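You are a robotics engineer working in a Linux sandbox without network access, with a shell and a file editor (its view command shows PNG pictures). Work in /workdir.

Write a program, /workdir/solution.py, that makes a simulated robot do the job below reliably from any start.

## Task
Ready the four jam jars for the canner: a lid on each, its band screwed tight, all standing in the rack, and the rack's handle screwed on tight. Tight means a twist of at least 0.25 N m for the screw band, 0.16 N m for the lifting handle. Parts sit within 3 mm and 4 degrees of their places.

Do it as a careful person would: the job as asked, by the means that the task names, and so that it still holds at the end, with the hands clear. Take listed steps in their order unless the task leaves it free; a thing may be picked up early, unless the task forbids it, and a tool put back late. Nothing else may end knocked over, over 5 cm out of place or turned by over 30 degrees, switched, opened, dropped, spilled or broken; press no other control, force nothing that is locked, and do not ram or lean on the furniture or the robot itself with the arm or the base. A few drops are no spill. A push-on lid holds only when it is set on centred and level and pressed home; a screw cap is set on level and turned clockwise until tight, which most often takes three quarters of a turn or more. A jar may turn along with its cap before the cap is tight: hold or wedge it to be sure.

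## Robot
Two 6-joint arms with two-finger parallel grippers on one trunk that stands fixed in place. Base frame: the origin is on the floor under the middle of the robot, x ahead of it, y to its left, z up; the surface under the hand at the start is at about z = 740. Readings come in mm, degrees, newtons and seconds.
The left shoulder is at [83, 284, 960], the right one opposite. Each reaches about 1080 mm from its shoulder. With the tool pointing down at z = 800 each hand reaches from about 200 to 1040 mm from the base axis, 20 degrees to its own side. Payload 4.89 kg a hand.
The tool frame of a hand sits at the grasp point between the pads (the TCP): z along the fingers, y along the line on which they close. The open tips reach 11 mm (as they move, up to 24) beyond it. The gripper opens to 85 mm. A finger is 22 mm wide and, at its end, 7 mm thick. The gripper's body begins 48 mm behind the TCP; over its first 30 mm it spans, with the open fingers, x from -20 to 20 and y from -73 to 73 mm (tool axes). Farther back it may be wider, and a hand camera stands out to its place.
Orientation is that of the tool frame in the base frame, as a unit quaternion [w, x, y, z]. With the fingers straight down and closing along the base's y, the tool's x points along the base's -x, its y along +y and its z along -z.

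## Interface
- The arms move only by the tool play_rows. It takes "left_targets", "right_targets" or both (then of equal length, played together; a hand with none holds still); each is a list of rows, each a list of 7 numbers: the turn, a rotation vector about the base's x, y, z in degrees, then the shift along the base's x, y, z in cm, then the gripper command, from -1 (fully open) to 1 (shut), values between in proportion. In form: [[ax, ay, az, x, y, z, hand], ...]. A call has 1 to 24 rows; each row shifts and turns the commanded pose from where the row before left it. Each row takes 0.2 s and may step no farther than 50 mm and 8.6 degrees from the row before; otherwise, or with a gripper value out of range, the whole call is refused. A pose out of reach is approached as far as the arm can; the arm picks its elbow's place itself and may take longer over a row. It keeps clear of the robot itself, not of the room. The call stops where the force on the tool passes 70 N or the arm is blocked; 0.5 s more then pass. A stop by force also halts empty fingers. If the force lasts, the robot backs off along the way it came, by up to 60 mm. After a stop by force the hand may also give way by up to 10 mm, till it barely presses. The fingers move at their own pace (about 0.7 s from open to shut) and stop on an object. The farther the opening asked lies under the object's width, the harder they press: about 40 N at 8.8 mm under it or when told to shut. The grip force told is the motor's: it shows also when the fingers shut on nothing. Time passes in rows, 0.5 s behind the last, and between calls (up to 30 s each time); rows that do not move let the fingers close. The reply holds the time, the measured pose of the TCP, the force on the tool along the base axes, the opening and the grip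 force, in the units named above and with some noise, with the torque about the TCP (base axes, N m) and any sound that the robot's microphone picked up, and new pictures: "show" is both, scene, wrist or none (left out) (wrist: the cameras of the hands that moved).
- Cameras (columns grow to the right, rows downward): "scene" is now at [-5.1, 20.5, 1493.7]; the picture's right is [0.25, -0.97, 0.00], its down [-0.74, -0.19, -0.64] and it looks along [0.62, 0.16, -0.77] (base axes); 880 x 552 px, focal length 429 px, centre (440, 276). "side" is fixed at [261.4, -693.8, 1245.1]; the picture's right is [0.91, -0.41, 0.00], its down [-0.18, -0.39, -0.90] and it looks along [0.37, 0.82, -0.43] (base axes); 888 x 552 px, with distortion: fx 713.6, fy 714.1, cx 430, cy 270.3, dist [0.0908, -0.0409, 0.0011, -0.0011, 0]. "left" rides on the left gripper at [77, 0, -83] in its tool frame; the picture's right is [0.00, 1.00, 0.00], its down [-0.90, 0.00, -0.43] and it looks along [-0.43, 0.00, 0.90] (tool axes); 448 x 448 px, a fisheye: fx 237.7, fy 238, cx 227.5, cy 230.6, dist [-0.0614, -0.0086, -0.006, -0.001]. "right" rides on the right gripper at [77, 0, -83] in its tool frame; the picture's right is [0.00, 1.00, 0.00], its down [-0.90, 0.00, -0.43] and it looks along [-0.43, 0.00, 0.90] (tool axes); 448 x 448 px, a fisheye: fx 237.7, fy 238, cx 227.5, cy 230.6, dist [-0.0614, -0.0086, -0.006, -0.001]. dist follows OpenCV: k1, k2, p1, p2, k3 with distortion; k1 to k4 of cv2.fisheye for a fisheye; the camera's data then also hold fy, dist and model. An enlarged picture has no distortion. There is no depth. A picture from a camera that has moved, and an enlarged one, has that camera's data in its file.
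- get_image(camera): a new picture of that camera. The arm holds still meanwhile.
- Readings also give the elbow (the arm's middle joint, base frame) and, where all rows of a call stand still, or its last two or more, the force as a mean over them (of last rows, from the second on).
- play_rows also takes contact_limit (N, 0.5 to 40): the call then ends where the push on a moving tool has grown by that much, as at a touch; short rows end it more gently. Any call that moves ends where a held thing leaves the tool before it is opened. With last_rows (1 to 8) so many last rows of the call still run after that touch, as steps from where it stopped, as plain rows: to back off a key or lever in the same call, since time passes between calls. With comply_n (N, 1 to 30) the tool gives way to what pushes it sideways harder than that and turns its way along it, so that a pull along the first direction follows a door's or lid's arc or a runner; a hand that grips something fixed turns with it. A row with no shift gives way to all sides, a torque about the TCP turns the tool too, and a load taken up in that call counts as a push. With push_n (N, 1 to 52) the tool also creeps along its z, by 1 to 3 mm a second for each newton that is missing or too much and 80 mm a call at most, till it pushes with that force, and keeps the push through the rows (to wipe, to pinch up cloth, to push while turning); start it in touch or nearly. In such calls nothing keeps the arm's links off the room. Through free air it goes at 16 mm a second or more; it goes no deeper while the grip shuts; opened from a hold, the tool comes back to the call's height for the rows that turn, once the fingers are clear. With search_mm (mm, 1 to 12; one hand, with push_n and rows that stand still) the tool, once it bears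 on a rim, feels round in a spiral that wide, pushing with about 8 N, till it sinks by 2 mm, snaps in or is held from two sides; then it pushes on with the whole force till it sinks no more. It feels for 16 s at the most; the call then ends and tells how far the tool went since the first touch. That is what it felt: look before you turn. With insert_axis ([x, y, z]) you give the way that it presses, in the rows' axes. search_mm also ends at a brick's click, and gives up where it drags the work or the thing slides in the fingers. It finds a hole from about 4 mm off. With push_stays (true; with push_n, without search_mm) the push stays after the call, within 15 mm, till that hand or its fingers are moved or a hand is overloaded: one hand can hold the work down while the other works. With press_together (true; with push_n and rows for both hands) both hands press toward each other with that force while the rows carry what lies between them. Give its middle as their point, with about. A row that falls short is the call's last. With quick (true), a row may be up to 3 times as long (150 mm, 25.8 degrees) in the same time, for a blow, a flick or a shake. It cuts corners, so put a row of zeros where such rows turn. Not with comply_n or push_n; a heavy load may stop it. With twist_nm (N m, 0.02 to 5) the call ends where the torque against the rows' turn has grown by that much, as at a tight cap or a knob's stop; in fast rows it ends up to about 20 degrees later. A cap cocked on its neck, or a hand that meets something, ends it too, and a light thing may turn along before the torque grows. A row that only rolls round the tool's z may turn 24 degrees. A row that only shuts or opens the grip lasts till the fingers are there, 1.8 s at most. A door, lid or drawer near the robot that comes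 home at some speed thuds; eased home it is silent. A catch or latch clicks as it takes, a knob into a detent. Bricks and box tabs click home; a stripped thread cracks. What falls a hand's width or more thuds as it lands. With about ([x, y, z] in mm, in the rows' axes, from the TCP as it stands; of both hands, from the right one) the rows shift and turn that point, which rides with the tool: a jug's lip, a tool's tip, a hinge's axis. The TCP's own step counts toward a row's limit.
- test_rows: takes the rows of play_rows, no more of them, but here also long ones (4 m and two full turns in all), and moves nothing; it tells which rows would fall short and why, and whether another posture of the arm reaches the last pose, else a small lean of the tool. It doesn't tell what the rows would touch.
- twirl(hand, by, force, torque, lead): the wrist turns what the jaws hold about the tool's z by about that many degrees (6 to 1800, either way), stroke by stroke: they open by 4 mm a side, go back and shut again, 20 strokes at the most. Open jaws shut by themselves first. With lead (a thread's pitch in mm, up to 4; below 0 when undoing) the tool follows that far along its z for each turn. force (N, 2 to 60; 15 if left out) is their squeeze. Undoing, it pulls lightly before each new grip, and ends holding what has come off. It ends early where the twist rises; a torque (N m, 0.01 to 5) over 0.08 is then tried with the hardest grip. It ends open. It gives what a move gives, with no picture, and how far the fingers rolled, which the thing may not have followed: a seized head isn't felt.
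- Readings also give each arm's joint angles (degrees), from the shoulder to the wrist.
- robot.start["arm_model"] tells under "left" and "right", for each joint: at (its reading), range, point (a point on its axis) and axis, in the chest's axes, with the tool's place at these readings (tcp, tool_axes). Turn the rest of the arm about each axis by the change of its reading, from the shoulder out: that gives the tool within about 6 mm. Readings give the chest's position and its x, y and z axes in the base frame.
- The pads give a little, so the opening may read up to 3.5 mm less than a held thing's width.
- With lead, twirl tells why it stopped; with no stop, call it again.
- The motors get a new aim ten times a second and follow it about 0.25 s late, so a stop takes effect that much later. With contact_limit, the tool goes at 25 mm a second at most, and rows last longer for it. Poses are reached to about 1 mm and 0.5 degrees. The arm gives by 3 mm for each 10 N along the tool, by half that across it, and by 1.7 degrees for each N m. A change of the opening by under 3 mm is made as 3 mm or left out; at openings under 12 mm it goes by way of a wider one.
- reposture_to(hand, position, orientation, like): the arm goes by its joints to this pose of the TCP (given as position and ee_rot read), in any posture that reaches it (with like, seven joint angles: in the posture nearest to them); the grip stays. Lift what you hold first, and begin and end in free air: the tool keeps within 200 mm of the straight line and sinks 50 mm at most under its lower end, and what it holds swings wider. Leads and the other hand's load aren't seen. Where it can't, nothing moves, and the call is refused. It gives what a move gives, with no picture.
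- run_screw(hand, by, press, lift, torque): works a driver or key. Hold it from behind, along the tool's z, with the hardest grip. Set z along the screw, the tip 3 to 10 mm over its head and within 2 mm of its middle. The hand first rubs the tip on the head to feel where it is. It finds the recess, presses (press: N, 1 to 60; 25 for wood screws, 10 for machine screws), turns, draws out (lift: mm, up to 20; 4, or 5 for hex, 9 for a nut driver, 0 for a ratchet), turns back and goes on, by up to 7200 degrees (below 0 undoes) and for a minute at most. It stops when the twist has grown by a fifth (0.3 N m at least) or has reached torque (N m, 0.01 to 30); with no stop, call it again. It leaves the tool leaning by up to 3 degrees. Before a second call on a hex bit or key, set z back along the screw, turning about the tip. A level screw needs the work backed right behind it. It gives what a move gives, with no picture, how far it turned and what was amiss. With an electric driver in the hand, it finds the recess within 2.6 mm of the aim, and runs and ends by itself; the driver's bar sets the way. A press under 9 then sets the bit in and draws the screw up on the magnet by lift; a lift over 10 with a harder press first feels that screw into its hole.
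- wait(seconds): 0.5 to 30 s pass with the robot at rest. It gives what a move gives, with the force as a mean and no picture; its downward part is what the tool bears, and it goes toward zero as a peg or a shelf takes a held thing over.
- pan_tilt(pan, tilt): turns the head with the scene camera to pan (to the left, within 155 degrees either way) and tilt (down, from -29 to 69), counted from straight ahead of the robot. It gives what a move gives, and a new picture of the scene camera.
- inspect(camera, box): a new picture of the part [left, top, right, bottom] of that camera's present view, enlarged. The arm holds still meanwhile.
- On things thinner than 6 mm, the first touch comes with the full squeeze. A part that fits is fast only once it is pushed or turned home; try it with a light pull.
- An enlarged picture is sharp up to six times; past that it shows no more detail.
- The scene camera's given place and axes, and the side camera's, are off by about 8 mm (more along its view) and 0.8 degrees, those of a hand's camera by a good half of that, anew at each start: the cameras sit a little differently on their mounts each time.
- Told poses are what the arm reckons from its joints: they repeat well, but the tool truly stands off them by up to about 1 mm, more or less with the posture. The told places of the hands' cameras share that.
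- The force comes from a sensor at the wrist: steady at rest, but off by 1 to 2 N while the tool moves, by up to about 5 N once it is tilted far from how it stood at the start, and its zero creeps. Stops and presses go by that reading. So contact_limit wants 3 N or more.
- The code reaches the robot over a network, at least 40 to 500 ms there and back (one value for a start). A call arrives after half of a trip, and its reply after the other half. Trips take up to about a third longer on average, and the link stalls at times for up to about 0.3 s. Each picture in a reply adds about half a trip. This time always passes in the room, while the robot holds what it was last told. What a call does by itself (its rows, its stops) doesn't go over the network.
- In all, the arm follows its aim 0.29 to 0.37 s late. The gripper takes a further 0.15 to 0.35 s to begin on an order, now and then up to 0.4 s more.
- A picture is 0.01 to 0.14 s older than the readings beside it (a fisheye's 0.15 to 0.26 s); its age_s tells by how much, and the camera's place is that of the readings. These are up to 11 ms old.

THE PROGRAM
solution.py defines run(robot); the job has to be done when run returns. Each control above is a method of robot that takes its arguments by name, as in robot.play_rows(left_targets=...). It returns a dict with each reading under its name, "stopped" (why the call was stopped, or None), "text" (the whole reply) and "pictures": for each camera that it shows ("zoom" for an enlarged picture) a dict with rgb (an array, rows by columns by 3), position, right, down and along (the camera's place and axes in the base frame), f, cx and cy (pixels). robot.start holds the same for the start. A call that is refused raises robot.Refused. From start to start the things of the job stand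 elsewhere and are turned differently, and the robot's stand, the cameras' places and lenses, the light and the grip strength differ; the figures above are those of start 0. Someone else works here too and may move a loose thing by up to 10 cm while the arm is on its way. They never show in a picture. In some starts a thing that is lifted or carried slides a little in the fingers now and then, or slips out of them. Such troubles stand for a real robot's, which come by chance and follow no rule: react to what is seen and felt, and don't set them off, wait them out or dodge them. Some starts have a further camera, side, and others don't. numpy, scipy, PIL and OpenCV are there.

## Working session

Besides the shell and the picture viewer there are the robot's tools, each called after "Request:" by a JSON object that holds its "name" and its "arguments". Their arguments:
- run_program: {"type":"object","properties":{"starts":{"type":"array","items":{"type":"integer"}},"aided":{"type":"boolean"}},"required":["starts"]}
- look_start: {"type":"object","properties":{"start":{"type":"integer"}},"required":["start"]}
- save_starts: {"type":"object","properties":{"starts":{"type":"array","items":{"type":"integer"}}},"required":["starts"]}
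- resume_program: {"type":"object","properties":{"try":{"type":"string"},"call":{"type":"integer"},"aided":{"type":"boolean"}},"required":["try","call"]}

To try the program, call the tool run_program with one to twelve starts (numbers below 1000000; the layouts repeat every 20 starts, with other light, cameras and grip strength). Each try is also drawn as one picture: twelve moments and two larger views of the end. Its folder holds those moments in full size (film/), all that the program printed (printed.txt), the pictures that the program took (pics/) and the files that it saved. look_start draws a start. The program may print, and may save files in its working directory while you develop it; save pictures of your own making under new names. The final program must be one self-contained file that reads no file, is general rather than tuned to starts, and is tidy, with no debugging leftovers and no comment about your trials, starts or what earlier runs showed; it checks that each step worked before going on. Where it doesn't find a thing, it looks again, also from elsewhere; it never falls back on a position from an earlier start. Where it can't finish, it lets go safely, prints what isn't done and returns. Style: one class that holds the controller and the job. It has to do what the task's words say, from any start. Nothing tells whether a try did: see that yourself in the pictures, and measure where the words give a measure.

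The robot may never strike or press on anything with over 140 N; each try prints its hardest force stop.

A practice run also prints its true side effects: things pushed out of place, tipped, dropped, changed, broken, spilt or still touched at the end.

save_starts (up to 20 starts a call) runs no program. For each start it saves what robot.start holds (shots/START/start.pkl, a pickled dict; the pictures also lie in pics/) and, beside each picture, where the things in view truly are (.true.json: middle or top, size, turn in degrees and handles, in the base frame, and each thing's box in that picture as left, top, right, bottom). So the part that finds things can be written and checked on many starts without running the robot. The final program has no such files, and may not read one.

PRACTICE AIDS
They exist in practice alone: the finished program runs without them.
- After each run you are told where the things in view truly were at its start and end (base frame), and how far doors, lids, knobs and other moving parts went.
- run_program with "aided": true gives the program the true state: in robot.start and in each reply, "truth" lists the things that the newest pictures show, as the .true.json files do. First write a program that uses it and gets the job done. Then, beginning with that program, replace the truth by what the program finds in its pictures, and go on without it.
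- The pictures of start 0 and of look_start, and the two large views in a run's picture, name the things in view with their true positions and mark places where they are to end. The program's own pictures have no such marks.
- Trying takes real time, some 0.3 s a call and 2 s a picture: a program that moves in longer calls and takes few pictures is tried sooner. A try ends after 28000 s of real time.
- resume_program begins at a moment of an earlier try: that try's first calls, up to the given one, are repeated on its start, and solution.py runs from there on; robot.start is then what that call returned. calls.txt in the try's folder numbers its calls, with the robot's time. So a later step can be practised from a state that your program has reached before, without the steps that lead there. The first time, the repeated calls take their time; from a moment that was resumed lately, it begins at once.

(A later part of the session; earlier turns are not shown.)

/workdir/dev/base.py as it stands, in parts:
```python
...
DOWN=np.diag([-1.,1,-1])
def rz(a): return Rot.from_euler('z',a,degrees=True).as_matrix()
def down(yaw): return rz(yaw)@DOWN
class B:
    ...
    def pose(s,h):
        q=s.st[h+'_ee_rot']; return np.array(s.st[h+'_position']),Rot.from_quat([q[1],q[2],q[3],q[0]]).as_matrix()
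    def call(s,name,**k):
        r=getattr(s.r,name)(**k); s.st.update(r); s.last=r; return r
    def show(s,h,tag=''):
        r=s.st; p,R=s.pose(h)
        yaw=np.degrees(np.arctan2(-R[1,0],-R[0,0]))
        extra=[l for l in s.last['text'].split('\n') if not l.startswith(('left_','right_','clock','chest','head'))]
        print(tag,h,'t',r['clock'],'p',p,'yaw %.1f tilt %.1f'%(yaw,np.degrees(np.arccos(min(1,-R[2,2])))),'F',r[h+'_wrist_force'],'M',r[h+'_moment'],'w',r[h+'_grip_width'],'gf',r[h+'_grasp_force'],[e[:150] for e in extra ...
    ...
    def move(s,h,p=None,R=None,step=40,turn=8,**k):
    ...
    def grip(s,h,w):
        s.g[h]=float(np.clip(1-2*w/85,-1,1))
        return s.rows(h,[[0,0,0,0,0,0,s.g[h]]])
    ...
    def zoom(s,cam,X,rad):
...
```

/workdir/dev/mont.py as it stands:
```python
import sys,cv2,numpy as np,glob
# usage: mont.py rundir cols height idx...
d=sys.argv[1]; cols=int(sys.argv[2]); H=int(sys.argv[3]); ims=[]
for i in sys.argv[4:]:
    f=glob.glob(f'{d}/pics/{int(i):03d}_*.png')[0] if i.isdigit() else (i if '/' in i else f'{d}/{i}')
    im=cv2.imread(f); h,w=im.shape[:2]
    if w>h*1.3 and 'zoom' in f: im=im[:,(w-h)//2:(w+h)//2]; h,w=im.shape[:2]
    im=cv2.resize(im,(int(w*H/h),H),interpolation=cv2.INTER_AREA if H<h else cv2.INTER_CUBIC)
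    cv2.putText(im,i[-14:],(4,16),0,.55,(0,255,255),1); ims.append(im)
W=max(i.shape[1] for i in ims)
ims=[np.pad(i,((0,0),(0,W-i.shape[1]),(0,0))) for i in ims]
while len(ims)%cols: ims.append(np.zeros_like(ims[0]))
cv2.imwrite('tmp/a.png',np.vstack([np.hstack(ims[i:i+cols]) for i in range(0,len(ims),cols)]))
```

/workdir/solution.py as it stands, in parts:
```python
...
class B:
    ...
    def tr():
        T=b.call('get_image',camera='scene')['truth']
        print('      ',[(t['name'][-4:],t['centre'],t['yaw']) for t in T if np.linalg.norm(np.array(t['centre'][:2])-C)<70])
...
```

Request:
{"name": "resume_program", "arguments": {"try": "004_start0", "call": 76, "aided": true}}

```text
start 0: the program ran to its end; ended at 165 s after 28 calls; force stops 0; side effects: none; picture: runs/005_start0/film.png
truly, at the start (base frame, mm): canning rack middle [683.0, 73.0, 756.0], turned 179.0 degrees; jam jar middle [479.0, 579.0, 790.0], turned -28.0 degrees; jar lid middle [532.0, -135.0, 766.0], turned -90.0 degrees; jam jar middle [749.0, 424.0, 790.0], turned 97.0 degrees; jar lid middle [532.0, -225.0, 766.0], turned -90.0 degrees; jam jar middle [491.0, 266.0, 790.0], turned -162.0 degrees; jar lid middle [622.0, -135.0, 766.0], turned -90.0 degrees; jam jar middle [724.0, 549.0, 790.0], turned 29.0 degrees; jar lid middle [622.0, -225.0, 766.0], turned -90.0 degrees; screw band middle [554.0, 418.0, 758.0], turned 82.0 degrees; screw band middle [684.0, 221.0, 756.0], turned 45.0 degrees; screw band middle [455.0, -173.0, 757.0], turned -5.0 degrees; screw band middle [706.0, -185.0, 758.0], turned 53.0 degrees; lifting handle middle [686.0, -305.0, 810.0], turned -122.0 degrees; jar board middle [617.0, 407.0, 744.0], turned -91.0 degrees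; lid board middle [622.0, -225.0, 750.0], turned -90.0 degrees
truly, at the end (base frame, mm): canning rack middle [683.0, 73.0, 756.0], turned 179.0 degrees; jam jar middle [479.0, 579.0, 790.0], turned -28.0 degrees; jar lid middle [639.0, 120.0, 830.0], turned 88.0 degrees; jam jar middle [749.0, 424.0, 790.0], turned 97.0 degrees; jar lid middle [532.0, -225.0, 766.0], turned -90.0 degrees; jam jar middle [639.0, 121.0, 789.0], turned 62.0 degrees; jar lid middle [622.0, -135.0, 766.0], turned -90.0 degrees; jam jar middle [724.0, 549.0, 790.0], turned 29.0 degrees; jar lid middle [622.0, -225.0, 766.0], turned -90.0 degrees; screw band middle [554.0, 418.0, 758.0], turned 82.0 degrees; screw band middle [684.0, 221.0, 756.0], turned 45.0 degrees; screw band middle [455.0, -173.0, 757.0], turned -5.0 degrees; screw band middle [639.0, 121.0, 828.0], turned 168.0 degrees; lifting handle middle [686.0, -305.0, 810.0], turned -122.0 degrees; canning leaflet middle [892.0, 90.0, 873.0], turned -90.0 degrees; jar board middle [617.0, 407.0, 744.0], turned -91.0 degrees
 133.4 p [638.7 119.9 831.4] yaw -31.7 tilt 0.5 F [1.0, 0.2, 12.4] M [-0.11, 0.06, 0.07] w 56.3 gf 39.2 []
       [('rack', [683.0, 73.0, 756.0], 179.0), (' lid', [639.0, 120.0, 830.0], 140.0), (' jar', [639.0, 120.0, 789.0], 114.0), ('band', [639.0, 120.0, 828.0], -139.0)]
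turn right t 136.1 p [638.5 119.8 831.4] yaw -36.8 tilt 0.3 F [0.7, -0.6, 10.4] M [-0.08, 0.09, 0.06] w 56.3 gf 39.4 []
turn right t 138.2 p [638.8 120.  831.4] yaw -41.7 tilt 0.3 F [-0.9, -1.0, 10.0] M [-0.02, 0.08, 0.07] w 56.3 gf 39.3 []
turn right t 140.2 p [638.6 119.8 831.4] yaw -46.8 tilt 0.3 F [1.2, -0.2, 10.2] M [-0.04, 0.08, 0.07] w 56.3 gf 39.2 []
turn right t 142.3 p [638.6 119.7 831.4] yaw -51.6 tilt 0.3 F [0.5, -0.7, 9.8] M [-0.08, 0.08, 0.05] w 56.3 gf 39.6 []
       [('rack', [683.0, 73.0, 756.0], 179.0), (' lid', [639.0, 120.0, 830.0], 121.0), (' jar', [639.0, 120.0, 789.0], 95.0), ('band', [639.0, 120.0, 828.0], -158.0)]
turn right t 144.9 p [638.7 120.3 829. ] yaw -56.7 tilt 0.3 F [-1.2, -2.3, 23.5] M [-0.21, 0.32, 0.15] w 56.0 gf 38.0 []
turn right t 146.9 p [638.4 120.5 829. ] yaw -61.5 tilt 0.3 F [-2.3, -2.6, 26.1] M [-0.14, 0.23, 0.16] w 56.0 gf 38.1 []
turn right t 148.9 p [638.5 120.5 829. ] yaw -66.5 tilt 0.3 F [-1.6, -2.4, 25.9] M [-0.14, 0.29, 0.15] w 56.0 gf 37.9 []
turn right t 151.0 p [638.5 120.6 828.9] yaw -71.4 tilt 0.3 F [-1.6, -0.5, 25.3] M [-0.12, 0.27, 0.14] w 56.0 gf 37.7 []
       [('rack', [683.0, 73.0, 756.0], 179.0), (' lid', [639.0, 120.0, 830.0], 104.0), (' jar', [639.0, 121.0, 789.0], 79.0), ('band', [639.0, 121.0, 828.0], -175.0)]
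turn right t 153.5 p [638.7 120.5 819. ] yaw -76.5 tilt 0.2 F [-3.1, -1.5, 29.9] M [-0.2, 0.36, 0.13] w 55.7 gf 38.6 []
turn right t 155.6 p [638.8 120.6 811.5] yaw -81.2 tilt 0.5 F [-3.2, -1.2, 34.5] M [-0.24, 0.38, 0.2] w 55.7 gf 39.1 []
turn right t 157.6 p [638.7 120.9 808.5] yaw -86.3 tilt 0.5 F [-3.9, -2.4, 37.4] M [-0.27, 0.35, 0.27] w 55.7 gf 37.8 []
turn right t 159.7 p [638.6 121.4 808.4] yaw -91.5 tilt 0.5 F [-4.3, -2.8, 40.0] M [-0.04, 0.5, 0.26] w 55.7 gf 38.1 []
       [('rack', [683.0, 73.0, 756.0], 179.0), (' lid', [639.0, 120.0, 830.0], 88.0), (' jar', [639.0, 121.0, 789.0], 62.0), ('band', [639.0, 121.0, 828.0], 168.0)]
open right t 162.7 p [638.6 121.4 808.4] yaw -91.6 tilt 0.5 F [0.2, -0.1, 0.4] M [0.0, 0.01, 0.01] w 65.9 gf 0.0 []
       [('rack', [683.0, 73.0, 756.0], 179.0), (' lid', [639.0, 120.0, 830.0], 88.0), (' jar', [639.0, 121.0, 789.0], 62.0), ('band', [639.0, 121.0, 828.0], 168.0)]
```

```bash
cd /workdir; d=$(ls -d runs/* | tail -1); cat $d/printed.txt | cut -c1-330 | head -20
```

```text
back right t 109.4 p [637.7 119.6 839.3] yaw 140.1 tilt 0.3 F [0.0, -0.7, -0.2] M [0.09, -0.01, -0.01] w 66.6 gf 0.1 []
grip right t 112.0 p [637.7 119.6 839.7] yaw 140.4 tilt 0.3 F [-0.2, -0.6, -0.1] M [0.08, -0.05, -0.02] w 57.0 gf 39.6 []
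turn right t 117.4 p [638.6 119.8 837. ] yaw -99.8 tilt 0.4 F [-0.2, -0.4, 8.5] M [-0.14, 0.12, 0.03] w 57.0 gf 39.9 []
       [('rack', [683.0, 73.0, 756.0], 179.0), (' lid', [639.0, 121.0, 830.0], -100.0), (' jar', [639.0, 120.0, 789.0], -126.0), ('band', [639.0, 120.0, 829.0], 53.0)]
back right t 123.8 p [638.3 119.9 832.3] yaw 160.0 tilt 0.3 F [-0.3, 0.2, -0.3] M [-0.05, -0.03, -0.01] w 66.6 gf 0.0 []
grip right t 126.0 p [638.4 119.9 832.4] yaw 160.1 tilt 0.3 F [-0.5, 0.0, 2.2] M [-0.03, -0.05, 0.0] w 56.3 gf 39.6 []
turn right t 133.4 p [638.7 119.9 831.4] yaw -31.7 tilt 0.5 F [1.0, 0.2, 12.4] M [-0.11, 0.06, 0.07] w 56.3 gf 39.2 []
       [('rack', [683.0, 73.0, 756.0], 179.0), (' lid', [639.0, 120.0, 830.0], 140.0), (' jar', [639.0, 120.0, 789.0], 114.0), ('band', [639.0, 120.0, 828.0], -139.0)]
turn right t 136.1 p [638.5 119.8 831.4] yaw -36.8 tilt 0.3 F [0.7, -0.6, 10.4] M [-0.08, 0.09, 0.06] w 56.3 gf 39.4 []
turn right t 138.2 p [638.8 120.  831.4] yaw -41.7 tilt 0.3 F [-0.9, -1.0, 10.0] M [-0.02, 0.08, 0.07] w 56.3 gf 39.3 []
turn right t 140.2 p [638.6 119.8 831.4] yaw -46.8 tilt 0.3 F [1.2, -0.2, 10.2] M [-0.04, 0.08, 0.07] w 56.3 gf 39.2 []
turn right t 142.3 p [638.6 119.7 831.4] yaw -51.6 tilt 0.3 F [0.5, -0.7, 9.8] M [-0.08, 0.08, 0.05] w 56.3 gf 39.6 []
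       [('rack', [683.0, 73.0, 756.0], 179.0), (' lid', [639.0, 120.0, 830.0], 121.0), (' jar', [639.0, 120.0, 789.0], 95.0), ('band', [639.0, 120.0, 828.0], -158.0)]
turn right t 144.9 p [638.7 120.3 829. ] yaw -56.7 tilt 0.3 F [-1.2, -2.3, 23.5] M [-0.21, 0.32, 0.15] w 56.0 gf 38.0 []
turn right t 146.9 p [638.4 120.5 829. ] yaw -61.5 tilt 0.3 F [-2.3, -2.6, 26.1] M [-0.14, 0.23, 0.16] w 56.0 gf 38.1 []
turn right t 148.9 p [638.5 120.5 829. ] yaw -66.5 tilt 0.3 F [-1.6, -2.4, 25.9] M [-0.14, 0.29, 0.15] w 56.0 gf 37.9 []
turn right t 151.0 p [638.5 120.6 828.9] yaw -71.4 tilt 0.3 F [-1.6, -0.5, 25.3] M [-0.12, 0.27, 0.14] w 56.0 gf 37.7 []
       [('rack', [683.0, 73.0, 756.0], 179.0), (' lid', [639.0, 120.0, 830.0], 104.0), (' jar', [639.0, 121.0, 789.0], 79.0), ('band', [639.0, 121.0, 828.0], -175.0)]
turn right t 153.5 p [638.7 120.5 819. ] yaw -76.5 tilt 0.2 F [-3.1, -1.5, 29.9] M [-0.2, 0.36, 0.13] w 55.7 gf 38.6 []
turn right t 155.6 p [638.8 120.6 811.5] yaw -81.2 tilt 0.5 F [-3.2, -1.2, 34.5] M [-0.24, 0.38, 0.2] w 55.7 gf 39.1 []
```

```bash
cd /workdir
cat > dev/e4.py <<'E'
def both(b,tl,tr,**k):
    D={}
    for h,t in (('left',tl),('right',tr)):
        p0,R0=b.cmd[h]; D[h]=(np.array(t[0],float)-p0,Rot.from_matrix(t[1]@R0.T).as_rotvec(degrees=True))
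    n=int(max(1,*[max(np.ceil(np.linalg.norm(d)/45),np.ceil(np.linalg.norm(r)/8.4)) for d,r in D.values()]))
    rows={h+'_targets':[[*map(float,D[h][1]/n),*map(float,D[h][0]/n/10),-1.]]*n+[[0,0,0,0,0,0,-1.]]*2 for h in D}
    r=b.call('play_rows',**rows,**k)
    b.cmd={'left':(np.array(tl[0],float),tl[1]),'right':(np.array(tr[0],float),tr[1])}
    return r
def run(robot):
    import pickle,time
    b=B(robot); log=[]
    def rec(tag,r):
        log.append((tag,{k:v for k,v in r.items()}))
        if r['stopped']: print(tag,r['stopped'])
    def tl(yaw,t): return rz(yaw)@Rot.from_euler('y',t,degrees=True).as_matrix()@DOWN
    print(time.time())
    for x,yl,yr,z,yaw,t in [(520,430,-170,1030,0,0),(520,430,-170,1030,-110,0),(760,470,-130,1080,-110,0),(760,470,-130,1080,0,0),(760,470,-130,1080,110,0),(620,300,-260,1000,110,25),(520,430,-170,1030,110,0)]:
        r=both(b,([x,yl,z],tl(yaw,t)),([x,yr,z],tl(yaw,t)),show='wrist'); rec('survey',r)
    r=b.call('get_image',camera='scene'); rec('scene',r)
    print(time.time())
    print(b.st['left_ee_rot'],b.st['left_joint angles'])
    pickle.dump(log,open('log.pkl','wb'))
E
cat dev/base.py dev/e4.py > solution.py
```

```text
(no output)
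```

Request:
{"name": "run_program", "arguments": {"starts": [0,6,7,5], "aided": true}}

```text
start 0: the program ran to its end; ended at 25 s after 8 calls; force stops 0; side effects: none; picture: runs/006_start0/film.png
truly, at the start (base frame, mm): canning rack middle [683.0, 73.0, 756.0], turned 179.0 degrees; jam jar middle [479.0, 579.0, 790.0], turned -28.0 degrees; jar lid middle [532.0, -135.0, 766.0], turned -90.0 degrees; jam jar middle [749.0, 424.0, 790.0], turned 97.0 degrees; jar lid middle [532.0, -225.0, 766.0], turned -90.0 degrees; jam jar middle [491.0, 266.0, 790.0], turned -162.0 degrees; jar lid middle [622.0, -135.0, 766.0], turned -90.0 degrees; jam jar middle [724.0, 549.0, 790.0], turned 29.0 degrees; jar lid middle [622.0, -225.0, 766.0], turned -90.0 degrees; screw band middle [554.0, 418.0, 758.0], turned 82.0 degrees; screw band middle [684.0, 221.0, 756.0], turned 45.0 degrees; screw band middle [455.0, -173.0, 757.0], turned -5.0 degrees; screw band middle [706.0, -185.0, 758.0], turned 53.0 degrees; lifting handle middle [686.0, -305.0, 810.0], turned -122.0 degrees; jar board middle [617.0, 407.0, 744.0], turned -91.0 degrees; lid board middle [622.0, -225.0, 750.0], turned -90.0 degrees
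truly, at the end (base frame, mm): canning rack middle [683.0, 73.0, 756.0], turned 179.0 degrees; jam jar middle [479.0, 579.0, 790.0], turned -28.0 degrees; jar lid middle [532.0, -135.0, 766.0], turned -90.0 degrees; jam jar middle [749.0, 424.0, 790.0], turned 97.0 degrees; jar lid middle [532.0, -225.0, 766.0], turned -90.0 degrees; jam jar middle [491.0, 266.0, 790.0], turned -162.0 degrees; jar lid middle [622.0, -135.0, 766.0], turned -90.0 degrees; jam jar middle [724.0, 549.0, 790.0], turned 29.0 degrees; jar lid middle [622.0, -225.0, 766.0], turned -90.0 degrees; screw band middle [554.0, 418.0, 758.0], turned 82.0 degrees; screw band middle [684.0, 221.0, 756.0], turned 45.0 degrees; screw band middle [455.0, -173.0, 757.0], turned -5.0 degrees; screw band middle [706.0, -185.0, 758.0], turned 53.0 degrees; lifting handle middle [686.0, -305.0, 810.0], turned -122.0 degrees; jar board middle [617.0, 407.0, 744.0], turned -91.0 degrees; lid board middle [622.0, -225.0, 750.0], turned -90.0 degrees
1798085794.1608338
1798085825.46419
[0.001, 0.821, -0.572, -0.001] [-18.2, -4.8, 0.0, 111.3, 106.4, 90.0, 92.1]

start 6: the program ran to its end; ended at 24 s after 8 calls; force stops 0; side effects: none; picture: runs/006_start6/film.png
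truly, at the start (base frame, mm): canning rack middle [812.0, 249.0, 756.0], turned 17.0 degrees; jam jar middle [761.0, 410.0, 790.0], turned -170.0 degrees; jar lid middle [782.0, 15.0, 766.0], turned -90.0 degrees; jam jar middle [826.0, 613.0, 790.0], turned 63.0 degrees; jar lid middle [782.0, -75.0, 766.0], turned -90.0 degrees; jam jar middle [796.0, 501.0, 790.0], turned -107.0 degrees; jar lid middle [872.0, 15.0, 766.0], turned -90.0 degrees; jam jar middle [909.0, 571.0, 790.0], turned -107.0 degrees; jar lid middle [872.0, -75.0, 766.0], turned -90.0 degrees; screw band middle [743.0, 716.0, 758.0], turned 86.0 degrees; screw band middle [990.0, 639.0, 758.0], turned -90.0 degrees; screw band middle [982.0, -120.0, 758.0], turned -16.0 degrees; screw band middle [703.0, -7.0, 756.0], turned 62.0 degrees; lifting handle middle [925.0, -221.0, 810.0], turned 56.0 degrees; lid board middle [872.0, -75.0, 750.0], turned -90.0 degrees
truly, at the end (base frame, mm): canning rack middle [812.0, 249.0, 756.0], turned 17.0 degrees; jam jar middle [761.0, 410.0, 790.0], turned -170.0 degrees; jar lid middle [782.0, 15.0, 766.0], turned -90.0 degrees; jam jar middle [826.0, 613.0, 790.0], turned 63.0 degrees; jar lid middle [782.0, -75.0, 766.0], turned -90.0 degrees; jam jar middle [796.0, 501.0, 790.0], turned -107.0 degrees; jar lid middle [872.0, 15.0, 766.0], turned -90.0 degrees; jam jar middle [909.0, 571.0, 790.0], turned -107.0 degrees; jar lid middle [872.0, -75.0, 766.0], turned -90.0 degrees; screw band middle [743.0, 716.0, 758.0], turned 86.0 degrees; screw band middle [990.0, 639.0, 758.0], turned -90.0 degrees; screw band middle [982.0, -120.0, 758.0], turned -16.0 degrees; screw band middle [703.0, -7.0, 756.0], turned 62.0 degrees; lifting handle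 middle [925.0, -221.0, 810.0], turned 56.0 degrees
1798085796.4758644
1798085827.1022162
[0.001, 0.821, -0.571, 0.003] [-18.4, -5.0, 0.0, 111.5, 106.6, 89.6, 91.8]

start 7: the program ran to its end; ended at 27 s after 8 calls; force stops 0; side effects: none; picture: runs/006_start7/film.png
truly, at the start (base frame, mm): canning rack middle [737.0, 125.0, 756.0], turned -94.0 degrees; jam jar middle [590.0, 359.0, 786.0], turned 77.0 degrees; jar lid middle [669.0, -91.0, 766.0], turned -88.0 degrees; jam jar middle [792.0, 234.0, 784.0], turned -9.0 degrees; jar lid middle [671.0, -181.0, 766.0], turned -88.0 degrees; jam jar middle [878.0, 308.0, 790.0], turned 89.0 degrees; jar lid middle [759.0, -88.0, 766.0], turned -88.0 degrees; jam jar middle [802.0, 391.0, 790.0], turned -80.0 degrees; jar lid middle [761.0, -178.0, 766.0], turned -88.0 degrees; screw band middle [682.0, 486.0, 758.0], turned 33.0 degrees; screw band middle [768.0, 573.0, 758.0], turned -179.0 degrees; screw band middle [880.0, -82.0, 758.0], turned -72.0 degrees; screw band middle [647.0, -347.0, 758.0], turned -128.0 degrees; lifting handle middle [703.0, 44.0, 782.0], turned 53.0 degrees; lid board middle [761.0, -178.0, 750.0], turned -88.0 degrees; jar board middle [772.0, 455.0, 744.0], turned -90.0 degrees
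truly, at the end (base frame, mm): canning rack middle [737.0, 125.0, 756.0], turned -94.0 degrees; jam jar middle [590.0, 359.0, 786.0], turned 77.0 degrees; jar lid middle [669.0, -91.0, 766.0], turned -88.0 degrees; jam jar middle [792.0, 234.0, 784.0], turned -9.0 degrees; jar lid middle [671.0, -181.0, 766.0], turned -88.0 degrees; jam jar middle [878.0, 308.0, 790.0], turned 89.0 degrees; jar lid middle [759.0, -88.0, 766.0], turned -88.0 degrees; jam jar middle [802.0, 391.0, 790.0], turned -80.0 degrees; jar lid middle [761.0, -178.0, 766.0], turned -88.0 degrees; screw band middle [682.0, 486.0, 758.0], turned 33.0 degrees; screw band middle [768.0, 573.0, 758.0], turned -179.0 degrees; screw band middle [880.0, -82.0, 758.0], turned -72.0 degrees; screw band middle [647.0, -347.0, 758.0], turned -128.0 degrees; lifting handle middle [703.0, 44.0, 782.0], turned 53.0 degrees; lid board middle [761.0, -178.0, 750.0], turned -88.0 degrees; jar board middle [772.0, 455.0, 744.0], turned -90.0 degrees
1798085795.8468354
1798085828.9663618
[0.0, 0.821, -0.571, 0.001] [-18.2, -4.8, 0.0, 111.4, 106.8, 89.9, 92.1]

start 5: the program ran to its end; ended at 20 s after 8 calls; force stops 0; side effects: none; picture: runs/006_start5/film.png
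truly, at the start (base frame, mm): canning rack middle [561.0, 129.0, 756.0], turned 85.0 degrees; jam jar middle [491.0, 552.0, 768.0], turned 88.0 degrees; jar lid middle [632.0, -85.0, 766.0], turned -90.0 degrees; jam jar middle [838.0, 454.0, 790.0], turned -23.0 degrees; jar lid middle [632.0, -175.0, 766.0], turned -90.0 degrees; jam jar middle [838.0, 556.0, 790.0], turned -114.0 degrees; jar lid middle [722.0, -85.0, 766.0], turned -90.0 degrees; jam jar middle [787.0, 215.0, 768.0], turned -178.0 degrees; jar lid middle [722.0, -175.0, 766.0], turned -90.0 degrees; screw band middle [704.0, 528.0, 758.0], turned 0.0 degrees; screw band middle [633.0, 399.0, 758.0], turned 151.0 degrees; screw band middle [574.0, -254.0, 758.0], turned -101.0 degrees; screw band middle [842.0, -130.0, 758.0], turned -97.0 degrees; lifting handle middle [668.0, -419.0, 754.0], turned 176.0 degrees; lid board middle [722.0, -175.0, 750.0], turned -90.0 degrees; jar board middle [722.0, 455.0, 744.0], turned -90.0 degrees
truly, at the end (base frame, mm): canning rack middle [561.0, 129.0, 756.0], turned 85.0 degrees; jam jar middle [491.0, 552.0, 768.0], turned 88.0 degrees; jar lid middle [632.0, -85.0, 766.0], turned -90.0 degrees; jam jar middle [838.0, 454.0, 790.0], turned -23.0 degrees; jar lid middle [632.0, -175.0, 766.0], turned -90.0 degrees; jam jar middle [838.0, 556.0, 790.0], turned -114.0 degrees; jar lid middle [722.0, -85.0, 766.0], turned -90.0 degrees; jam jar middle [787.0, 215.0, 768.0], turned -178.0 degrees; jar lid middle [722.0, -175.0, 766.0], turned -90.0 degrees; screw band middle [704.0, 528.0, 758.0], turned 0.0 degrees; screw band middle [633.0, 399.0, 758.0], turned 151.0 degrees; screw band middle [574.0, -254.0, 758.0], turned -101.0 degrees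; screw band middle [842.0, -130.0, 758.0], turned -97.0 degrees; lifting handle middle [668.0, -419.0, 754.0], turned 176.0 degrees; lid board middle [722.0, -175.0, 750.0], turned -90.0 degrees; jar board middle [722.0, 455.0, 744.0], turned -90.0 degrees
1798085794.7848275
1798085824.6327176
[-0.001, 0.819, -0.574, 0.0] [-18.2, -4.8, 0.0, 111.4, 106.6, 90.1, 91.7]
```

```bash
cd /workdir; for d in $(ls -d runs/* | tail -4); do echo $d; ls $d; cat $d/printed.txt | cut -c1-200; done; df -h . | tail -1
```

```text
runs/006_start0
calls.txt
film
film.png
log.pkl
pics
printed.txt
solution.py
1798085794.1608338
1798085825.46419
[0.001, 0.821, -0.572, -0.001] [-18.2, -4.8, 0.0, 111.3, 106.4, 90.0, 92.1]
runs/006_start5
calls.txt
film
film.png
log.pkl
pics
printed.txt
solution.py
1798085794.7848275
1798085824.6327176
[-0.001, 0.819, -0.574, 0.0] [-18.2, -4.8, 0.0, 111.4, 106.6, 90.1, 91.7]
runs/006_start6
calls.txt
film
film.png
log.pkl
pics
printed.txt
solution.py
1798085796.4758644
1798085827.1022162
[0.001, 0.821, -0.571, 0.003] [-18.4, -5.0, 0.0, 111.5, 106.6, 89.6, 91.8]
runs/006_start7
calls.txt
film
film.png
log.pkl
pics
printed.txt
solution.py
1798085795.8468354
1798085828.9663618
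[0.0, 0.821, -0.571, 0.001] [-18.2, -4.8, 0.0, 111.4, 106.8, 89.9, 92.1]
/dev/vda        252G  1.6G   80G   2% /
```

```bash
cd /workdir; cat > dev/v.py <<'E'
import pickle,sys,cv2,numpy as np
log=pickle.load(open(sys.argv[1]+'/log.pkl','rb'))
ims=[r['pictures'][h]['rgb'][:,:,::-1] for h in('left','right') for t,r in log if t=='survey']
ims=[ims[i] for i in (0,1,2,4,7,8,9,11)]
cv2.imwrite('tmp/a.png',np.vstack([np.hstack(ims[:4]),np.hstack(ims[4:])]))
E
python3 dev/v.py runs/006_start7
```

```text
(no output)
```

View /workdir/tmp/a.png

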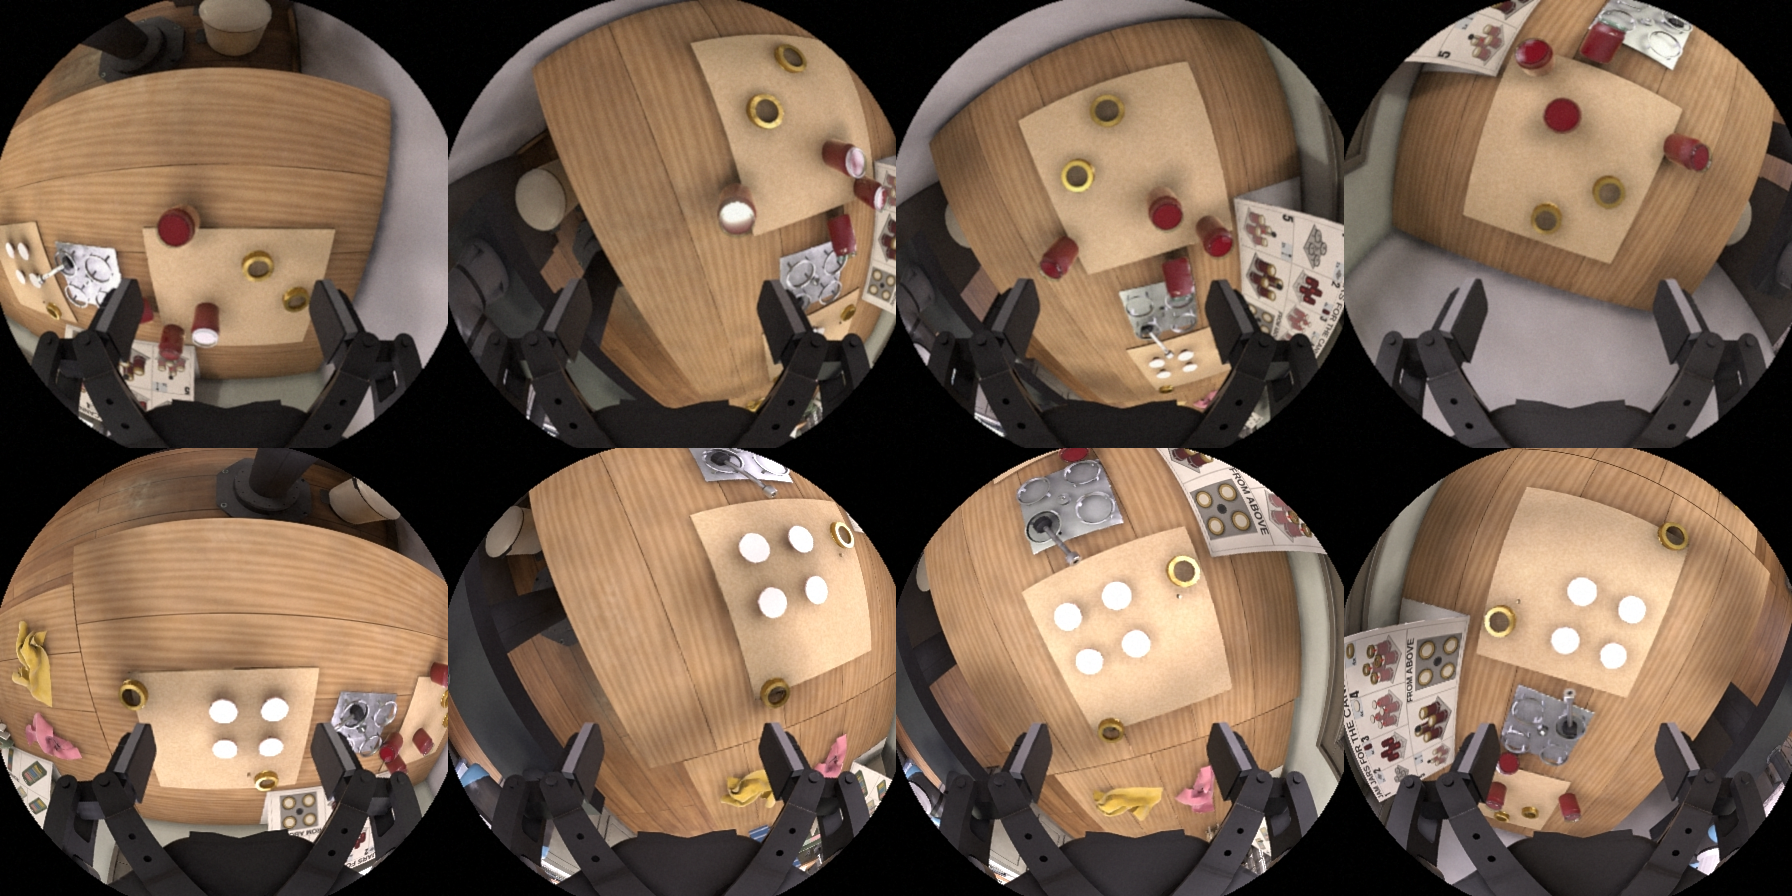

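```bash
cd /workdir; cat > dev/o.py <<'E'
import pickle,sys,cv2,numpy as np
def proj(p,X):
    M=np.array([p['right'],p['down'],p['along']]); v=(X-p['position'])@M.T
    if p.get('model')=='fisheye':
        r=np.hypot(v[...,0],v[...,1])+1e-9; th=np.arctan2(r,v[...,2]); k=p['dist']; t2=th*th
        d=th*(1+t2*(k[0]+t2*(k[1]+t2*(k[2]+t2*k[3]))))/r; d[th>1.1]=1e3
        return np.stack([p['cx']+p['f']*d*v[...,0],p['cy']+p['fy']*d*v[...,1]],-1)
    return np.stack([p['cx']+p['f']*v[...,0]/v[...,2],p['cy']+p['f']*v[...,1]/v[...,2]],-1)
out=[]
for d in sys.argv[1:]:
    log=pickle.load(open(d+'/log.pkl','rb'))
    xs=np.arange(1350,50,-2.);ys=np.arange(1000,-700,-2.)
    X=np.stack([*np.meshgrid(xs,ys,indexing='ij'),np.full((len(xs),len(ys)),740.)],-1)
    st=[]
    for t,r in log:
        if t!='survey': continue
        for h in('left','right'):
            p=r['pictures'][h]; u=proj(p,X).astype(np.float32)
            im=cv2.remap(p['rgb'],u[...,0],u[...,1],cv2.INTER_LINEAR).astype(float)
            bad=(np.hypot(u[...,0]-p['cx'],u[...,1]-p['cy'])>220)|(u[...,1]>275)
            im[bad]=np.nan; st.append(im)
    m=np.nan_to_num(np.nanmedian(st,0)).astype(np.uint8)[:,:,::-1].copy()
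    for x in range(100,1400,100): cv2.line(m,(0,(1350-x)//2),(10,(1350-x)//2),(0,255,0)); cv2.putText(m,str(x),(12,(1350-x)//2+4),0,.4,(0,255,0))
    for y in range(-600,1000,100): cv2.line(m,((1000-y)//2,0),((1000-y)//2,10),(0,255,0)); cv2.putText(m,str(y),((1000-y)//2-10,22),0,.4,(0,255,0))
    out.append(m)
cv2.imwrite('tmp/a.png',np.hstack(out))
E
python3 dev/o.py runs/006_start0 runs/006_start6 2>/dev/null; python3 - <<'E'
import pickle,glob,json
for d in sorted(glob.glob('runs/006*')):
    log=pickle.load(open(d+'/log.pkl','rb'))
    N={}
    for t,r in log:
        for x in r['truth']: N[x['name']]=x
    print(d,[(n,x['centre'],x['size'],x['yaw'],x.get('tilt'),x['foot_top_z']) for n,x in N.items() if n not in('jam jar','jar lid','screw band','lifting handle','canning rack','lid board','jar board')])
E
```

```text
runs/006_start0 [('canning leaflet', [892.0, 90.0, 873.0], [420.0, 193.0, 265.0], -90.0, 0, [740.0, 1005.0])]
runs/006_start5 []Traceback (most recent call last):
  File "<stdin>", line 7, in <module>
KeyError: 'size'
```

View /workdir/tmp/a.png

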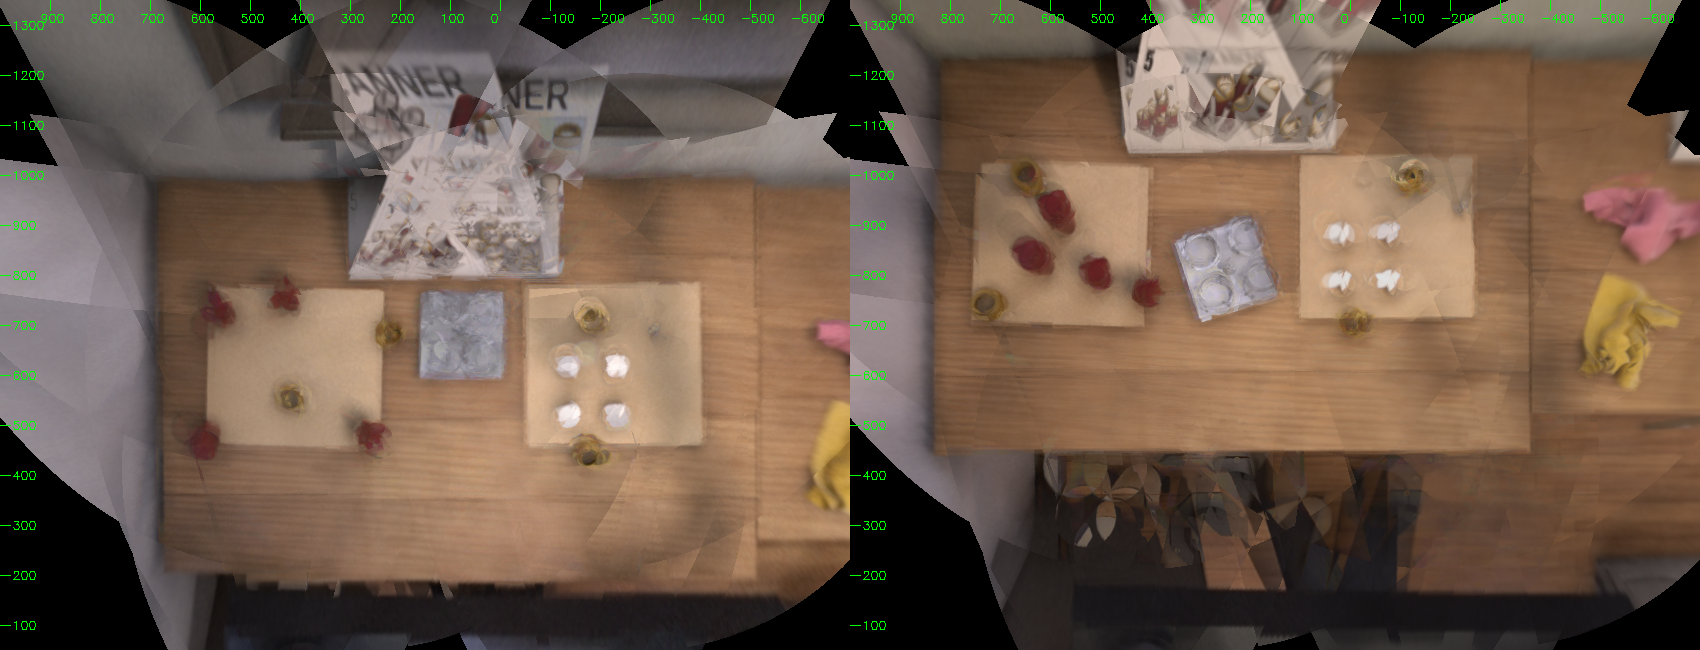

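```bash
cd /workdir
cat > dev/e5.py <<'E'
def side(az,elev):
    z=np.array([np.cos(np.radians(az))*np.cos(np.radians(elev)),np.sin(np.radians(az))*np.cos(np.radians(elev)),-np.sin(np.radians(elev))])
    y=np.cross(z,[0,0,1.]); y/=np.linalg.norm(y); y=y
    x=np.cross(y,z)
    if x[2]<0: x,y=-x,-y
    return np.stack([x,y,z],1)
def run(robot):
    b=B(robot); L='left'; R='right'; S=np.array([330.,0])
    def tr():
        T=b.call('get_image',camera='scene')['truth']
        print('      ',[(t['name'][-4:],t['centre'],t['yaw'],t.get('tilt')) for t in T if np.linalg.norm(np.array(t['centre'][:2])-S)<70])
    b.move(R,[450,-300,1000],down(0))
    b.move(L,[491,266,900],down(0))
    b.move(L,[491,266,808]); b.grip(L,0)
    b.move(L,[491,266,850]); b.move(L,[*S,850]); b.move(L,[*S,806]); b.move(L,[*S,790],contact_limit=8); b.show(L,'set')
    b.grip(L,85); b.move(L,[*S,900]); b.move(L,[400,380,950])
    b.move(R,[532,-135,850],down(45)); b.grip(R,65); b.move(R,[532,-135,787]); b.grip(R,42); b.show(R,'lid')
    b.move(R,[532,-135,870]); b.move(R,[*S,870]); b.move(R,[*S,853]); b.move(R,[*S,835],contact_limit=5); b.show(R,'lid down'); tr()
    b.grip(R,65); b.move(R,[*S,900]); b.grip(R,75)
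    b.move(R,[706,-185,900],down(0)); b.move(R,[706,-185,771]); b.grip(R,0); b.move(R,[706,-185,880])
    b.move(R,[*S,880],down(90)); b.move(R,[*S,850],down(170)); b.move(R,[*S,825],contact_limit=8); b.show(R,'band down'); tr()
    for i in range(2):
        r=b.rows(R,[[0,0,-15,0,0,0,1]]*18,push_n=10,twist_nm=0.15); b.show(R,'turn'); tr()
        z=b.pose(R)[0][2]
        b.grip(R,66); b.show(R,'open')
        b.move(R,[*S,z]); b.rows(R,[[0,0,22.5,0,0,0,b.g[R]]]*12); b.grip(R,0)
    r=b.rows(R,[[0,0,-8,0,0,0,1]]*15,push_n=10,twist_nm=0.15); b.show(R,'turn'); tr()
    z=b.pose(R)[0][2]
    b.grip(R,70); b.move(R,[*S,z+0],down(95)); b.show(R,'ready')
    H=side(-100,20); P=np.array([*S,778])-8*H[:,2]
    b.move(L,[380,250,950],down(-100)); b.show(L,'pre')
    b.move(L,P-80*H[:,2]+[0,0,60],H); b.show(L,'pre'); print(b.st['left_joint angles'])
    b.move(L,P-80*H[:,2]); b.move(L,P,step=15); b.show(L,'at'); print(b.st['left_joint angles'])
    b.grip(L,0); b.show(L,'hold'); b.grip(R,0); b.show(R,'grip')
    b.zoom('scene',[*S,830],200)
E
cat dev/base.py dev/e5.py > solution.py
```

```text
(no output)
```

Request:
{"name": "run_program", "arguments": {"starts": [0], "aided": true}}

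```text
start 0: the program ran to its end; ended at 117 s after 55 calls; force stops 0; side effects: jj band3 is still touched; picture: runs/007_start0/film.png
truly, at the start (base frame, mm): canning rack middle [683.0, 73.0, 756.0], turned 179.0 degrees; jam jar middle [479.0, 579.0, 790.0], turned -28.0 degrees; jar lid middle [532.0, -135.0, 766.0], turned -90.0 degrees; jam jar middle [749.0, 424.0, 790.0], turned 97.0 degrees; jar lid middle [532.0, -225.0, 766.0], turned -90.0 degrees; jam jar middle [491.0, 266.0, 790.0], turned -162.0 degrees; jar lid middle [622.0, -135.0, 766.0], turned -90.0 degrees; jam jar middle [724.0, 549.0, 790.0], turned 29.0 degrees; jar lid middle [622.0, -225.0, 766.0], turned -90.0 degrees; screw band middle [554.0, 418.0, 758.0], turned 82.0 degrees; screw band middle [684.0, 221.0, 756.0], turned 45.0 degrees; screw band middle [455.0, -173.0, 757.0], turned -5.0 degrees; screw band middle [706.0, -185.0, 758.0], turned 53.0 degrees; lifting handle middle [686.0, -305.0, 810.0], turned -122.0 degrees; jar board middle [617.0, 407.0, 744.0], turned -91.0 degrees; lid board middle [622.0, -225.0, 750.0], turned -90.0 degrees
truly, at the end (base frame, mm): canning rack middle [683.0, 73.0, 756.0], turned 179.0 degrees; jam jar middle [479.0, 579.0, 790.0], turned -28.0 degrees; jar lid middle [328.0, 1.0, 822.0], turned 157.0 degrees; jam jar middle [749.0, 424.0, 790.0], turned 97.0 degrees; jar lid middle [532.0, -225.0, 766.0], turned -90.0 degrees; jam jar middle [329.0, 1.0, 781.0], turned 82.0 degrees; jar lid middle [622.0, -135.0, 766.0], turned -90.0 degrees; jam jar middle [724.0, 549.0, 790.0], turned 29.0 degrees; jar lid middle [622.0, -225.0, 766.0], turned -90.0 degrees; screw band middle [554.0, 418.0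, 758.0], turned 82.0 degrees; screw band middle [684.0, 221.0, 756.0], turned 45.0 degrees; screw band middle [455.0, -173.0, 757.0], turned -5.0 degrees; screw band middle [329.0, 1.0, 820.0], turned -75.0 degrees; lifting handle middle [686.0, -305.0, 810.0], turned -122.0 degrees; lid board middle [622.0, -225.0, 750.0], turned -90.0 degrees; jar board middle [617.0, 407.0, 744.0], turned -91.0 degrees
 1), (' jar', [329.0, 1.0, 781.0], -166.0, 0)]
band down right t 59.8 p [ 3.306e+02 -5.000e-01  8.389e+02] yaw 169.9 tilt 0.3 F [0.2, 0.3, 1.6] M [0.04, -0.04, -0.02] w 56.3 gf 39.5 ["stopped in row 1 (right hand): the force on the tool changed by as much as was asked; the commanded pose now lies on the row's line, as far along as t"]
       [(' lid', [331.0, -1.0, 822.0], -90.0, 0), (' jar', [331.0, -1.0, 781.0], -166.0, 0), ('band', [331.0, -1.0, 826.0], -137.0, 0)]
turn right t 65.2 p [ 3.308e+02 -7.000e-01  8.359e+02] yaw -100.0 tilt 0.2 F [-0.9, -1.7, 8.3] M [-0.02, 0.15, 0.03] w 56.3 gf 39.5 []
       [(' lid', [331.0, -1.0, 822.0], -91.0, 0), (' jar', [331.0, 0.0, 781.0], -167.0, 0), ('band', [331.0, 0.0, 823.0], -47.0, 0)]
open right t 67.9 p [ 3.307e+02 -7.000e-01  8.359e+02] yaw -100.1 tilt 0.2 F [0.6, -0.3, 0.2] M [0.03, 0.09, -0.01] w 66.6 gf 0.0 []
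turn right t 79.9 p [3.292e+02 5.000e-01 8.304e+02] yaw -100.0 tilt 0.2 F [-3.2, 1.2, 7.3] M [0.02, 0.04, 0.03] w 56.3 gf 39.7 []
       [(' lid', [330.0, 2.0, 822.0], -106.0, 0), (' jar', [330.0, 2.0, 781.0], 179.0, 0), ('band', [330.0, 2.0, 820.0], 43.0, 0)]
open right t 82.6 p [3.291e+02 6.000e-01 8.304e+02] yaw -100.1 tilt 0.3 F [-0.3, 0.1, -0.9] M [-0.02, -0.08, 0.0] w 66.6 gf 0.0 []
turn right t 95.8 p [3.316e+02 3.000e-01 8.268e+02] yaw 50.2 tilt 0.3 F [-0.4, -1.1, 10.5] M [-0.01, -0.16, 0.08] w 56.0 gf 39.3 []
       [(' lid', [332.0, 1.0, 822.0], 156.0, 0), (' jar', [333.0, 2.0, 781.0], 80.0, 0), ('band', [333.0, 2.0, 820.0], -76.0, 0)]
ready right t 100.9 p [ 3.287e+02 -5.000e-01  8.226e+02] yaw 94.9 tilt 0.2 F [0.0, -0.1, -0.4] M [0.0, 0.0, -0.01] w 70.1 gf 0.2 []
pre left t 104.5 p [380.3 248.6 950.2] yaw -99.8 tilt 0.2 F [-0.6, 0.3, -0.5] M [-0.06, -0.07, 0.01] w 85.1 gf 0.0 []
pre left t 107.3 p [366.9 186.  919.4] yaw -152.3 tilt 37.3 F [0.6, -0.3, -0.3] M [0.03, 0.03, -0.01] w 85.1 gf 0.0 ["left hand out of reach, approached as far as the arm can: row 9 (row 9: the arm would meet the robot's body; short by 3.0 mm and 3.0 degrees)"]
[2.6, -18.5, 0.0, 159.2, 172.3, 69.3, -148.9]
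at left t 111.0 p [353.8 111.7 890.2] yaw -152.2 tilt 37.1 F [0.4, -1.2, -0.4] M [0.12, -0.01, 0.05] w 85.1 gf 0.0 []
[22.1, 1.7, 0.0, 155.1, 192.8, 80.2, -132.1]
hold left t 113.3 p [353.8 111.9 890.3] yaw -152.2 tilt 37.2 F [0.4, -1.1, -0.3] M [0.13, 0.0, 0.05] w 0.0 gf 23.5 []
grip right t 115.7 p [ 3.288e+02 -5.000e-01  8.230e+02] yaw 94.8 tilt 0.2 F [0.2, -0.3, 0.0] M [0.01, 0.01, -0.02] w 55.7 gf 39.2 []
```

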